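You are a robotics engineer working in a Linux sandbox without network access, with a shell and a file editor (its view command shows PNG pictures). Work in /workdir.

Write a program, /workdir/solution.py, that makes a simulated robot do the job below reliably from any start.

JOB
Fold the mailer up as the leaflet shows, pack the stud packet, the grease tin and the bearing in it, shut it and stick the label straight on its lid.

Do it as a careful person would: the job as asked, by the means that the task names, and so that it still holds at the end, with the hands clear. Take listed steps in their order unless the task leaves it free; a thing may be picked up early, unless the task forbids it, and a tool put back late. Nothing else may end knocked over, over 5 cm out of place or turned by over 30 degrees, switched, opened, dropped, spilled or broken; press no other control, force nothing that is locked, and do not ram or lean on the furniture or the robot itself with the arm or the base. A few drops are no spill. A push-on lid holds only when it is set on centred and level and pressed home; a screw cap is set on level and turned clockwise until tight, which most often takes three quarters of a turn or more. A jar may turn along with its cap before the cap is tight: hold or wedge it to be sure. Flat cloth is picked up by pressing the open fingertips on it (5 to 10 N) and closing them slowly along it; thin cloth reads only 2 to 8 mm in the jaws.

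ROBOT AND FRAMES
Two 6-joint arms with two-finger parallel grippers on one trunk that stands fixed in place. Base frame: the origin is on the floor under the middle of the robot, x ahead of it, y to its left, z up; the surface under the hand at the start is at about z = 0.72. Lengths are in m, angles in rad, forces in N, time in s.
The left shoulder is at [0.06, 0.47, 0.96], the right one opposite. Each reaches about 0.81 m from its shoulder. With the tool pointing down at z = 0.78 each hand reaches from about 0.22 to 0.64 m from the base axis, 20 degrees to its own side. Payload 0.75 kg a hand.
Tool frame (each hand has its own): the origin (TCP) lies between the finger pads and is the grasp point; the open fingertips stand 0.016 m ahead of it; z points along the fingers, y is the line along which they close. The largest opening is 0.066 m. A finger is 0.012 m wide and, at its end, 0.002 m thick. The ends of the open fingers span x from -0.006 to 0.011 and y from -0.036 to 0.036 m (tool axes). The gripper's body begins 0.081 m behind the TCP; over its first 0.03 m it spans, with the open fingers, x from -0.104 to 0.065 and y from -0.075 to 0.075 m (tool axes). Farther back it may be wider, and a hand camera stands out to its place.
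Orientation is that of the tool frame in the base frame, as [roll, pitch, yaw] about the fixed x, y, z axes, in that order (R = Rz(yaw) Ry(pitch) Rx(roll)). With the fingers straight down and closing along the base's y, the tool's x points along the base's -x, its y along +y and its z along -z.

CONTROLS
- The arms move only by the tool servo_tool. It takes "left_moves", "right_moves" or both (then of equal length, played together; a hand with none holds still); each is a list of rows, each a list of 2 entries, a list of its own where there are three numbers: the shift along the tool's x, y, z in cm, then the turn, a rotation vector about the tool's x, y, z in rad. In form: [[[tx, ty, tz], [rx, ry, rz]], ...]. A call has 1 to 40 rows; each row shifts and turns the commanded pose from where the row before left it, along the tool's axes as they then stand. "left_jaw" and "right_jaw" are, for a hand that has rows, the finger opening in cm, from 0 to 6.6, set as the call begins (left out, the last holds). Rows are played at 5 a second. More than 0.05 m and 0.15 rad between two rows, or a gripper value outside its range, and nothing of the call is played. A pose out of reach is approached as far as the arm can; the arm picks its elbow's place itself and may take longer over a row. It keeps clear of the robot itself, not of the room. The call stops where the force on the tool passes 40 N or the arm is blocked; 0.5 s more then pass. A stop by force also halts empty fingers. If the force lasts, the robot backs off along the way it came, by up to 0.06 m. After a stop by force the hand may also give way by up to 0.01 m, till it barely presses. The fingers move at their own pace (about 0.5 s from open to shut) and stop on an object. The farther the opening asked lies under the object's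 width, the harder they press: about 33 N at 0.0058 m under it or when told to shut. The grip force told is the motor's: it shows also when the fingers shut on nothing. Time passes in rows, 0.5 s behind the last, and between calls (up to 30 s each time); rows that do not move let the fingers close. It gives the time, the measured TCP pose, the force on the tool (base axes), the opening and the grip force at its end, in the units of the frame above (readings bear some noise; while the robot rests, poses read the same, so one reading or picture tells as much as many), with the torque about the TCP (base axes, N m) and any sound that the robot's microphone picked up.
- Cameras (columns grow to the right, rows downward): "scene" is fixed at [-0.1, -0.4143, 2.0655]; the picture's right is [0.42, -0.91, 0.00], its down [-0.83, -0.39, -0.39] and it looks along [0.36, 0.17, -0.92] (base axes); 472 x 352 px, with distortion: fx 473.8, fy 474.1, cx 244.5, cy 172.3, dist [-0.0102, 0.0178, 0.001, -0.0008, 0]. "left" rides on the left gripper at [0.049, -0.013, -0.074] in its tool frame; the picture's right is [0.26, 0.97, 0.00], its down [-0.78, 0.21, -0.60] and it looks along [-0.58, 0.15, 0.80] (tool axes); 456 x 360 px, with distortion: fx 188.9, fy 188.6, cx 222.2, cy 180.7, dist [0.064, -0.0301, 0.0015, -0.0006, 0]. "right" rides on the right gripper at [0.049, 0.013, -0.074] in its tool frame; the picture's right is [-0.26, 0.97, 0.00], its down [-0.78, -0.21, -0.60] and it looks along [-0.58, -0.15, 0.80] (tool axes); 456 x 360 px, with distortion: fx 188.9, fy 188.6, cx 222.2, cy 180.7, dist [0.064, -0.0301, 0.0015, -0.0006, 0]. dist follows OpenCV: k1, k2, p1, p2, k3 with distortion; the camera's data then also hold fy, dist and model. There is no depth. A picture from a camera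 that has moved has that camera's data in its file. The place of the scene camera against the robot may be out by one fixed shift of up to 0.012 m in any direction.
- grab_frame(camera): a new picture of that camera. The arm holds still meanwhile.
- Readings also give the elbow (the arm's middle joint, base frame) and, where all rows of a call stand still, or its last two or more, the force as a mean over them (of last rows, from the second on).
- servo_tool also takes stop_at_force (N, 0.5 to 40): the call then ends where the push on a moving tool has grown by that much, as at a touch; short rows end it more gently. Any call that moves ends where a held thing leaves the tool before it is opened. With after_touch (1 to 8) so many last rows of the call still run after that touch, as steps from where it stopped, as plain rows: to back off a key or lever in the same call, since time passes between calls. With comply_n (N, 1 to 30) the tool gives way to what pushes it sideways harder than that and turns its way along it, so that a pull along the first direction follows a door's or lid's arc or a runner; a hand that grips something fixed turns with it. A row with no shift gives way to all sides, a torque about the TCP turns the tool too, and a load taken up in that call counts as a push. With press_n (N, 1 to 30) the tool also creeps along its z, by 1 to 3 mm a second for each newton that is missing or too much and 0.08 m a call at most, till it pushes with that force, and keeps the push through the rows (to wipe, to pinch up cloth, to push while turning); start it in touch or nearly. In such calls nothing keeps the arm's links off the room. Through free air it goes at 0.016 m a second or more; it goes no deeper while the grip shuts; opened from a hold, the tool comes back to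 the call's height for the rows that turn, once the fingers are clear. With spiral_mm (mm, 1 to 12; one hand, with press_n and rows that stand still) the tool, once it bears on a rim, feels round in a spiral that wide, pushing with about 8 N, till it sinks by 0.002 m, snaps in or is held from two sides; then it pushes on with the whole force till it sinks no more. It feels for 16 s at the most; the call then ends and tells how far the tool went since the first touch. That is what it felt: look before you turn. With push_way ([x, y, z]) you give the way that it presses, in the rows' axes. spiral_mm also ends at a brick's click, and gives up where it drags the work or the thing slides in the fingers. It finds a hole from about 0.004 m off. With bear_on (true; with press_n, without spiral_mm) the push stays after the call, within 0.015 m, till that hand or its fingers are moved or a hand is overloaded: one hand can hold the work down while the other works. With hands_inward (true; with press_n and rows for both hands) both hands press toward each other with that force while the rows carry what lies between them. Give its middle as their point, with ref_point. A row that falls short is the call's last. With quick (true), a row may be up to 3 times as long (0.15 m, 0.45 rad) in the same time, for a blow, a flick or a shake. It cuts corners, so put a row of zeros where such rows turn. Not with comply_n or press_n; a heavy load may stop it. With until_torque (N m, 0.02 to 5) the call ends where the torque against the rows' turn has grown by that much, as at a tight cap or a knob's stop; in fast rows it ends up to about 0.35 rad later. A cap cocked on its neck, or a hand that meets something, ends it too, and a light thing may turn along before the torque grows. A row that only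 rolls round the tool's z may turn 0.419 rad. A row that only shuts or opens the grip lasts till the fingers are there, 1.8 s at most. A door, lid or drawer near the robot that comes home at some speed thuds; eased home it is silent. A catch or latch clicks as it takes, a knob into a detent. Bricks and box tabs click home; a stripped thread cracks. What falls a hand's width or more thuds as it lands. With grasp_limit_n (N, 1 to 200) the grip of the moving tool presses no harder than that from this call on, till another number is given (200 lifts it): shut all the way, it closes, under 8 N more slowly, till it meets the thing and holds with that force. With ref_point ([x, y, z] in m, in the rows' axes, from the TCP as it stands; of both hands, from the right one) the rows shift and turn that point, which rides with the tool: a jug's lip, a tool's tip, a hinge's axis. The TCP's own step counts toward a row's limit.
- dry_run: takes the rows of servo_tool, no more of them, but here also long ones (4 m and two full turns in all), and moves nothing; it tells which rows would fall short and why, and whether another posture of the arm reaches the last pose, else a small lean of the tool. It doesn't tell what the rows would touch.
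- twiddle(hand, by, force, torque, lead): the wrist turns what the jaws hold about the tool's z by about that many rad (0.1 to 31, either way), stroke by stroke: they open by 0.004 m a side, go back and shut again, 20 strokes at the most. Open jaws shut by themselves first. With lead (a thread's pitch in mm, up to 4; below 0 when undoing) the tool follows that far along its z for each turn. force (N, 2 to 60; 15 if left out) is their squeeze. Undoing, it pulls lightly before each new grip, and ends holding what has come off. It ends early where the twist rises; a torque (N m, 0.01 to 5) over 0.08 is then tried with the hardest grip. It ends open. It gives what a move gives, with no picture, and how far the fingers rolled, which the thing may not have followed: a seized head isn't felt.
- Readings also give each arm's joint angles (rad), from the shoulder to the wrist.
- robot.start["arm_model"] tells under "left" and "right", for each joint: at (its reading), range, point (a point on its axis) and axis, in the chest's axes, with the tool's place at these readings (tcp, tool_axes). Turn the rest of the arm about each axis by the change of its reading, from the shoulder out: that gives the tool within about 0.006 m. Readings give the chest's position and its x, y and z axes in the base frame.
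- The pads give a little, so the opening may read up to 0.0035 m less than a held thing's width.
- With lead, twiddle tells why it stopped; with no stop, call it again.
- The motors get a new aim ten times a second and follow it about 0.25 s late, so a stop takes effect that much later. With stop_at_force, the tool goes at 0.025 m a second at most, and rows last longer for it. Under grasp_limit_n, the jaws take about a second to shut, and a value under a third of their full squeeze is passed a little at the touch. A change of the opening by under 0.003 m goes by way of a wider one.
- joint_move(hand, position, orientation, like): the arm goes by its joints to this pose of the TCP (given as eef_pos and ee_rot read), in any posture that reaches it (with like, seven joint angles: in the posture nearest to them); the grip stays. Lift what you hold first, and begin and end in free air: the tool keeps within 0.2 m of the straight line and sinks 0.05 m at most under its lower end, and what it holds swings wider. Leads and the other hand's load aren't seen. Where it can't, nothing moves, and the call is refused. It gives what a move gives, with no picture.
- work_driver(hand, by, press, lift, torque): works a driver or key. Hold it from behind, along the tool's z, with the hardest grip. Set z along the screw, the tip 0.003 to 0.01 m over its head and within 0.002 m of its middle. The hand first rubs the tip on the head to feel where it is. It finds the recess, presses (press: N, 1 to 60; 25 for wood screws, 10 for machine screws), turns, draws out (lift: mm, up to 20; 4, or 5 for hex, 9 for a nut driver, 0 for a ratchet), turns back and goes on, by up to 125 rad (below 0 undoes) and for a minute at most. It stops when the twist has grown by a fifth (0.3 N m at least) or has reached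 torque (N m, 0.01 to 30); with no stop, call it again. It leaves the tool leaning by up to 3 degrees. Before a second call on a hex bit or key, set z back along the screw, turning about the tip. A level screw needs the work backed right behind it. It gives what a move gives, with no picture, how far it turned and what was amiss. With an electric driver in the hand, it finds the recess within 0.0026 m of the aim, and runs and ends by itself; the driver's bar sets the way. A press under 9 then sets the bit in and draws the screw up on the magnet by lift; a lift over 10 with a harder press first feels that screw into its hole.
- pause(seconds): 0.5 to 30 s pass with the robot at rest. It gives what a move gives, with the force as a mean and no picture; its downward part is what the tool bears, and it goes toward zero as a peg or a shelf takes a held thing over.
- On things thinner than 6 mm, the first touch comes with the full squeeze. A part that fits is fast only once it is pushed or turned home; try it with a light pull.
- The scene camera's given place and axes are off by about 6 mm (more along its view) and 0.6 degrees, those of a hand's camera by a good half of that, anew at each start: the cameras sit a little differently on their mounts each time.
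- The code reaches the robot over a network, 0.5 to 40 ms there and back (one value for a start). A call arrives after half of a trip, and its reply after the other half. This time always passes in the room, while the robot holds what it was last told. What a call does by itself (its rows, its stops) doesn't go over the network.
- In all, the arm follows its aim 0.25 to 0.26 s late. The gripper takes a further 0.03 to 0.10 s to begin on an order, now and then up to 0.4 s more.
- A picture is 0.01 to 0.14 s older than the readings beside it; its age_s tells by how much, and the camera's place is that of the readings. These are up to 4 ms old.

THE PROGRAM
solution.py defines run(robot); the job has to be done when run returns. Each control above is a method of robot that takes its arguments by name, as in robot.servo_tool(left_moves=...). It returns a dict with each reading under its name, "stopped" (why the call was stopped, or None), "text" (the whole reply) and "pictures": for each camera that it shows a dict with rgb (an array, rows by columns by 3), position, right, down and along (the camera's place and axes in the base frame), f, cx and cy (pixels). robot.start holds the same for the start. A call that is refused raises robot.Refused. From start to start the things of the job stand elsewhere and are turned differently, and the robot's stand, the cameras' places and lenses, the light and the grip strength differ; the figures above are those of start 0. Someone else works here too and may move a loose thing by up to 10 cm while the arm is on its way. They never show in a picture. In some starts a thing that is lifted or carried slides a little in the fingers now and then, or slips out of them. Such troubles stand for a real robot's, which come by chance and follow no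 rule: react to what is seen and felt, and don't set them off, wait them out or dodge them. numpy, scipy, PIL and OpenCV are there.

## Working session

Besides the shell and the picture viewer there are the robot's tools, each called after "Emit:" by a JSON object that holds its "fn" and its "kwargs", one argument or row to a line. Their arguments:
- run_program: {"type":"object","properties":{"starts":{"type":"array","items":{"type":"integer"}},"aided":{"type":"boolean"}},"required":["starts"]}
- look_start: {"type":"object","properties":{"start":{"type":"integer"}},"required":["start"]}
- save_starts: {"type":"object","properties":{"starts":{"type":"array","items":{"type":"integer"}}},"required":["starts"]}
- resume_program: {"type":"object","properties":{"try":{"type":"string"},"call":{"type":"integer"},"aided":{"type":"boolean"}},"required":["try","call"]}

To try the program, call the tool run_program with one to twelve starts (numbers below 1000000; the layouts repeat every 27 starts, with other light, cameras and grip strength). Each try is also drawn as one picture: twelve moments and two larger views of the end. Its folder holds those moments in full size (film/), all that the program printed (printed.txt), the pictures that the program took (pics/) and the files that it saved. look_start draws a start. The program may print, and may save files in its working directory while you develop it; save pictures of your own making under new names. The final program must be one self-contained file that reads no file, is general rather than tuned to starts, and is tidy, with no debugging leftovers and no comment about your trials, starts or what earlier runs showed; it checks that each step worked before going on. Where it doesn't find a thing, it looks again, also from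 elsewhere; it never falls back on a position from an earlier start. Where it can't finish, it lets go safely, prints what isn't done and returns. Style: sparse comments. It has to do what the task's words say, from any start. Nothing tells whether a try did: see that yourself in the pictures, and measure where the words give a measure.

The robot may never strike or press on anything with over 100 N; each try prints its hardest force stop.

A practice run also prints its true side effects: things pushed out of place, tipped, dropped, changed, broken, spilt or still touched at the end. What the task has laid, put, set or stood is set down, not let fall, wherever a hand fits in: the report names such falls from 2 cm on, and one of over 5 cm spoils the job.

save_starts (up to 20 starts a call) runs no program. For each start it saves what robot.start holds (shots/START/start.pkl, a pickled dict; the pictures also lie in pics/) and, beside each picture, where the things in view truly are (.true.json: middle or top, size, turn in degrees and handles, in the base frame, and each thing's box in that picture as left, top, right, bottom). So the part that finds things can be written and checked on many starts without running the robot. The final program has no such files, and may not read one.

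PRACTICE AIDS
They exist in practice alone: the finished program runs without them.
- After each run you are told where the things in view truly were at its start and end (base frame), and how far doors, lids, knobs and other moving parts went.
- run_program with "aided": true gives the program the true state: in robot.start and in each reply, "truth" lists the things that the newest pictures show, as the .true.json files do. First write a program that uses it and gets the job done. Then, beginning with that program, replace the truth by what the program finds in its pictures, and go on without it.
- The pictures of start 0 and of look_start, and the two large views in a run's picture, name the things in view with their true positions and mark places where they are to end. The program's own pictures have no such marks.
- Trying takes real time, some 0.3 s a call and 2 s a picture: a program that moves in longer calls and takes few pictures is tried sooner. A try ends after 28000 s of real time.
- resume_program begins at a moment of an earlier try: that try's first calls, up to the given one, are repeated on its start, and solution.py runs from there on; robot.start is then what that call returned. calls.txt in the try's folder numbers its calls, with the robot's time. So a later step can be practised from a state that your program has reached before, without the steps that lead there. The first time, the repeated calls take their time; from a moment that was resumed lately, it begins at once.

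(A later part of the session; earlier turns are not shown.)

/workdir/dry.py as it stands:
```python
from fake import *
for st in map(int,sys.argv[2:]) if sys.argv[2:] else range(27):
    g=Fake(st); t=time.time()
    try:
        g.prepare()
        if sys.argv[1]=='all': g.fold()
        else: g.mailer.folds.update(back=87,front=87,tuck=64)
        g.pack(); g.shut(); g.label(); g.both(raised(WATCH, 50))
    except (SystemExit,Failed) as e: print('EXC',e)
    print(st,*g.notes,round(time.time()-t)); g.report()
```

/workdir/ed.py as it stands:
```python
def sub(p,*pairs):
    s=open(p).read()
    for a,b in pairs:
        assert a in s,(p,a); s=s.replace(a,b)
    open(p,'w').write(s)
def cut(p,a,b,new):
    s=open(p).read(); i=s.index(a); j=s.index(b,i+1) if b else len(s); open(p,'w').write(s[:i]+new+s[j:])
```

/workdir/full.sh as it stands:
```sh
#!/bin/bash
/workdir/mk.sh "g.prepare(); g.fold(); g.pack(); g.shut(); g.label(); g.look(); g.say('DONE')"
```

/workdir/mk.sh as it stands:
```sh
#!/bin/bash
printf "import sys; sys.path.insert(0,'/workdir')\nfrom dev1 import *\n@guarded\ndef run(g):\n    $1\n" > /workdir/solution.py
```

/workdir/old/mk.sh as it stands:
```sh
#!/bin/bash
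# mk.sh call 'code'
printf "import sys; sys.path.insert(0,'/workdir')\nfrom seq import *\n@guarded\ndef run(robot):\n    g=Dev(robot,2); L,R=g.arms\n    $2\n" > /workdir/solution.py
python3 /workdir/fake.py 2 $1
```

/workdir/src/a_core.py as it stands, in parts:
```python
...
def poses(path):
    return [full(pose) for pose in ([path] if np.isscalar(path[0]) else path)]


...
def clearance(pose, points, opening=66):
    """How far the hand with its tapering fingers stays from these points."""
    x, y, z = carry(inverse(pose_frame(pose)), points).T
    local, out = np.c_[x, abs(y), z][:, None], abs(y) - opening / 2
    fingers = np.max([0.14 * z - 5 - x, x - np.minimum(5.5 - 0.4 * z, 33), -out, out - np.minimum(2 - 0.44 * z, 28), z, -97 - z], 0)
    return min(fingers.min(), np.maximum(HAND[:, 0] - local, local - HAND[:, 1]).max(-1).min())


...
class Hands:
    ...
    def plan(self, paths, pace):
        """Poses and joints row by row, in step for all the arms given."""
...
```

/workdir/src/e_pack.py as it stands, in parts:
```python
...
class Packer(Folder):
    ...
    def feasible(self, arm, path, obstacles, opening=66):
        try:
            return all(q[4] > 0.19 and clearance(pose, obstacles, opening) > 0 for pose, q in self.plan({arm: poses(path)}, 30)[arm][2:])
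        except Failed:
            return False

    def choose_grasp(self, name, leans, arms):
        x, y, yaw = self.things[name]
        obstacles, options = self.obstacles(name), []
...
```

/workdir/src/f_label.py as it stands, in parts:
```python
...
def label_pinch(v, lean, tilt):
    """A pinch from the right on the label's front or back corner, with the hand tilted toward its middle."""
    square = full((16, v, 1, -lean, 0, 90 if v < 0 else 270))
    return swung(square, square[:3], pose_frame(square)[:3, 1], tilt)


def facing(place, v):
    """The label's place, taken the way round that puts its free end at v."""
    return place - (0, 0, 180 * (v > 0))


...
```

```bash
cd /workdir; python3 - <<'E'
from ed import *
sub('src/f_label.py',('90 if v < 0 else 270))','-90 * np.sign(v)))'),('place - (0, 0, 180','place + (0, 0, 180'))
sub('src/e_pack.py',('''            return all(q[4] > 0.19 and clearance(pose, obstacles, opening) > 0 for pose, q in self.plan({arm: poses(path)}, 30)[arm][2:])
''','''            rows = self.plan({arm: poses(path)}, 30)[arm][2:]
'''),('''        except Failed:
            return False

    def choose''','''        except Failed:
            return False
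        return all(q[4] > 0.19 and q[1] < arm.limits[1, 1] - 0.035 and clearance(pose, obstacles, opening) > 0 for pose, q in rows)

    def choose'''))
E
(timeout 550 python3 dry.py no 1 3 14 18 2 4 5 6 7 8 9 10 > /tmp/a.txt 2>&1 & timeout 550 python3 dry.py no 0 11 12 13 15 16 17 19 20 21 22 23 24 25 26 >/tmp/b.txt 2>&1; wait); cat /tmp/a.txt /tmp/b.txt | grep -v "put_in\|_lid\|^time\|calibrate" | cut -c1-150 | sed 's/prepare.clear_table.park.park//'
```

```text
1 grl(0 -35) >(400 -148) bel(-15 -182) >(344 -134) stl(0 -152) >(280 -150) grl(-8 -138) bel(-8 -124) stl(-8 -150) L(30 50 0) 13
('/pick/pick/close_in', 'left') (35 14 111 43 43 -2 42 54 109 245 4)
('prepare/bring_to/slide', 'right') (90 114 276 17 92 -10 88 43 83 3 25)
3 grl(12 2) >(376 60) bel(12 34) >(320 -56) stl(12 -114) >(248 57) grl(-15 -130) bel(-15 -126) stl(-15 -133) L(30 50 0) 13
('/pick/pick/close_in', 'left') (12 21 63 25 84 -2 39 61 65 187 3)
('/bear', 'left') (12 5 27 27 79 -10 40 72 70 187 4)
14 grl(0 2) >(400 -148) bel(0 -150) >(336 -144) stl(0 -34) >(272 -141) grl(-8 -138) bel(-8 -124) stl(-15 -141) L(30 45 0) 12
('prepare/bring_to/slide', 'right') (80 144 278 21 69 -10 87 46 106 7 24)
18 grl(0 66) >(400 -148) stl(-15 -173) >(336 -144) bel(22 -143) >(272 -61) grl(-15 -118) bel(-15 -121) stl(-15 -144) L(30 45 0) 11
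2 grl(0 3) >(400 -148) bel(0 -143) >(336 -144) stl(0 48) >(272 -141) grl(-8 -138) bel(-8 -124) stl(-15 -141) L(-30 50 0) 12
('label/lay_label/peel/measure_label/travel', 'right') (137 132 675 57 157 -5 117 247 484 -3 63)
('label/lay_label/peel', 'right') (134 134 625 58 115 -8 105 280 497 -11 35)
('label/lay_label', 'right') (67 144 335 50 47 -5 108 19 32 -4 27)
4 stl(0 9) >(400 -148) grl(0 -143) >(320 -146) bel(0 -107) >(264 -142) grl(-8 -136) bel(-8 -142) stl(-8 -138) L(-30 50 0) 12
5 grl(0 -5) >(400 -148) bel(0 -145) >(336 -144) stl(45 -22) >(272 39) grl(-8 -138) bel(-8 -124) stl(-15 -141) L(-30 50 0) 12
('/pick/pick/close_in', 'left') (54 40 22 24 65 -5 50 13 111 196 3)
('/bear', 'left') (54 9 41 27 35 -7 51 22 140 194 4)
6 grl(0 3) >(400 -148) stl(0 -164) >(336 -144) bel(0 -146) >(256 -142) grl(-15 -118) bel(-8 -152) stl(-15 -144) L(-30 50 0) 12
7 bel(12 -61) >(376 -60) stl(0 -40) >(312 -147) grl(0 -145) >(240 -154) grl(-15 -124) bel(-8 -120) stl(-8 -147) L(-30 50 0) 11
8 grl(0 0) >(400 -148) stl(-15 -168) >(336 -144) bel(22 -171) >(272 -61) grl(-15 -118) bel(-15 -121) stl(-15 -144) L(-30 50 0) 11
('label/lay_label/peel', 'right') (87 147 525 56 108 -9 116 240 435 10 40)
9 bel(12 -3) >(376 -60) grl(0 -60) >(320 -146) stl(0 -101) >(256 -142) grl(-15 -116) bel(-8 -150) stl(-8 -142) L(-30 50 0) 11
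10 stl(0 -50) >(400 -148) bel(0 -152) >(320 -146) grl(0 -149) >(264 -142) grl(-15 -132) bel(-8 -146) stl(-8 -138) L(-30 50 0) 12
0 grl(38 -30) >(368 69) bel(0 71) >(312 -137) stl(0 -118) >(248 -143) grl(-15 -131) bel(-8 -127) stl(-8 -143) L(-30 50 0) 12
('/pick/pick/close_in', 'left') (59 20 84 23 55 -5 49 32 119 215 4)
11 bel(0 3) >(400 -148) stl(0 -183) >(336 -144) grl(22 -144) >(272 -61) grl(-15 -121) bel(-15 -118) stl(-15 -144) L(-28 45 0) 13
12 stl(0 67) >(400 -148) bel(0 -145) >(320 -146) grl(0 -150) >(264 -142) grl(-15 -132) bel(-8 -146) stl(-8 -148) L(-30 50 0) 13
13 bel(0 -4) >(400 -148) grl(0 -152) >(336 -144) stl(-15 -125) >(272 -141) grl(-8 -124) bel(-8 -138) stl(-15 -141) L(-30 50 0) 12
('label/lay_label/peel/measure_label/travel', 'right') (139 125 643 58 157 -6 112 207 458 -10 60)
('label/lay_label/peel', 'right') (130 127 531 54 116 -9 115 223 409 -10 42)
('label/lay_label', 'right') (67 143 335 50 47 -5 113 19 32 -2 27)
15 grl(0 3) >(400 -148) bel(0 -148) >(336 -144) stl(0 -106) >(272 -141) grl(-8 -138) bel(-8 -124) stl(-15 -141) L(-30 50 0) 12
16 grl(0 1) >(400 -148) stl(0 -122) >(336 -144) bel(30 -53) >(272 59) grl(-15 -118) bel(-15 -121) stl(-15 -144) L(-30 50 0) 12
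('/pick/pick/close_in', 'left') (114 36 91 36 95 -4 45 64 139 168 3)
('/bear', 'left') (114 9 41 40 35 -7 46 60 140 165 5)
17 bel(0 0) >(400 -148) stl(0 -159) >(336 -144) grl(22 -137) >(272 -61) grl(-15 -121) bel(-15 -118) stl(-15 -144) L(-30 50 0) 12
('/pick/pick/close_in', 'left') (12 110 57 37 65 -2 35 68 82 215 2)
('/bear', 'left') (12 9 27 32 35 -7 37 77 83 215 4)
('prepare/bring_to/slide', 'left') (97 124 108 19 119 -7 45 39 97 105 4)
('prepare/bring_to/slide', 'right') (99 121 276 17 77 -11 90 42 101 -10 25)
19 grl(0 43) >(400 -148) bel(0 -145) >(336 -144) stl(0 -116) >(272 -141) grl(-8 -138) bel(-8 -124) stl(-15 -141) L(-30 50 0) 11
20 stl(0 -36) >(400 -148) bel(0 -144) >(320 -146) grl(30 -144) >(264 48) grl(-15 -132) bel(-8 -146) stl(-8 -148) L(-30 50 0) 10
21 grl(0 1) >(400 -148) bel(0 -94) >(336 -144) stl(0 -92) >(272 -141) grl(-8 -138) bel(-8 -124) stl(-15 -141) L(-30 50 0) 11
22 grl(30 -1) >(392 42) stl(0 -32) >(320 -146) bel(0 -37) >(240 -154) grl(-8 -128) bel(-15 -134) stl(-8 -146) L(-30 50 0) 11
23 grl(0 1) >(400 -148) bel(0 -145) >(336 -144) stl(0 15) >(272 -141) grl(-8 -138) bel(-8 -124) stl(-15 -141) L(-30 50 0) 12
24 bel(22 2) >(376 60) grl(0 57) >(320 -146) stl(22 -151) >(248 57) grl(-15 -126) bel(-8 -150) stl(-15 -133) L(-30 35 20) 13
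('/pick/pick/close_in', 'left') (18 19 102 45 50 -3 40 67 107 223 2)
('/bear', 'left') (27 9 35 47 45 -7 40 77 114 223 4)
('label/lay_label/peel', 'right') (2 259 563 59 116 -11 136 260 454 120 56)
25 bel(0 -2) >(400 -148) grl(30 -62) >(344 56) stl(0 -72) >(280 -150) grl(-8 -124) bel(-8 -138) stl(-8 -150) L(-30 50 0) 13
('/pick/pick/close_in', 'left') (46 30 56 39 138 -4 43 34 152 169 2)
('/bear', 'left') (46 9 32 41 35 -7 43 42 143 166 4)
('label/lay_label/peel', 'right') (115 111 533 58 112 -8 107 249 443 -11 35)
('label/lay_label', 'right') (67 114 335 50 47 -5 110 19 32 -5 27)
26 stl(12 -91) >(376 60) bel(0 64) >(304 -138) grl(0 -134) >(248 -143) grl(-15 -133) bel(-15 -128) stl(-15 -130) L(-32 45 5) 13
('/pick/pick/close_in', 'left') (39 54 52 33 65 -2 38 88 126 197 2)
('/bear', 'left') (39 6 41 35 55 -7 38 100 127 197 3)
```

```bash
cd /workdir; ./full.sh
```

```text
(no output)
```

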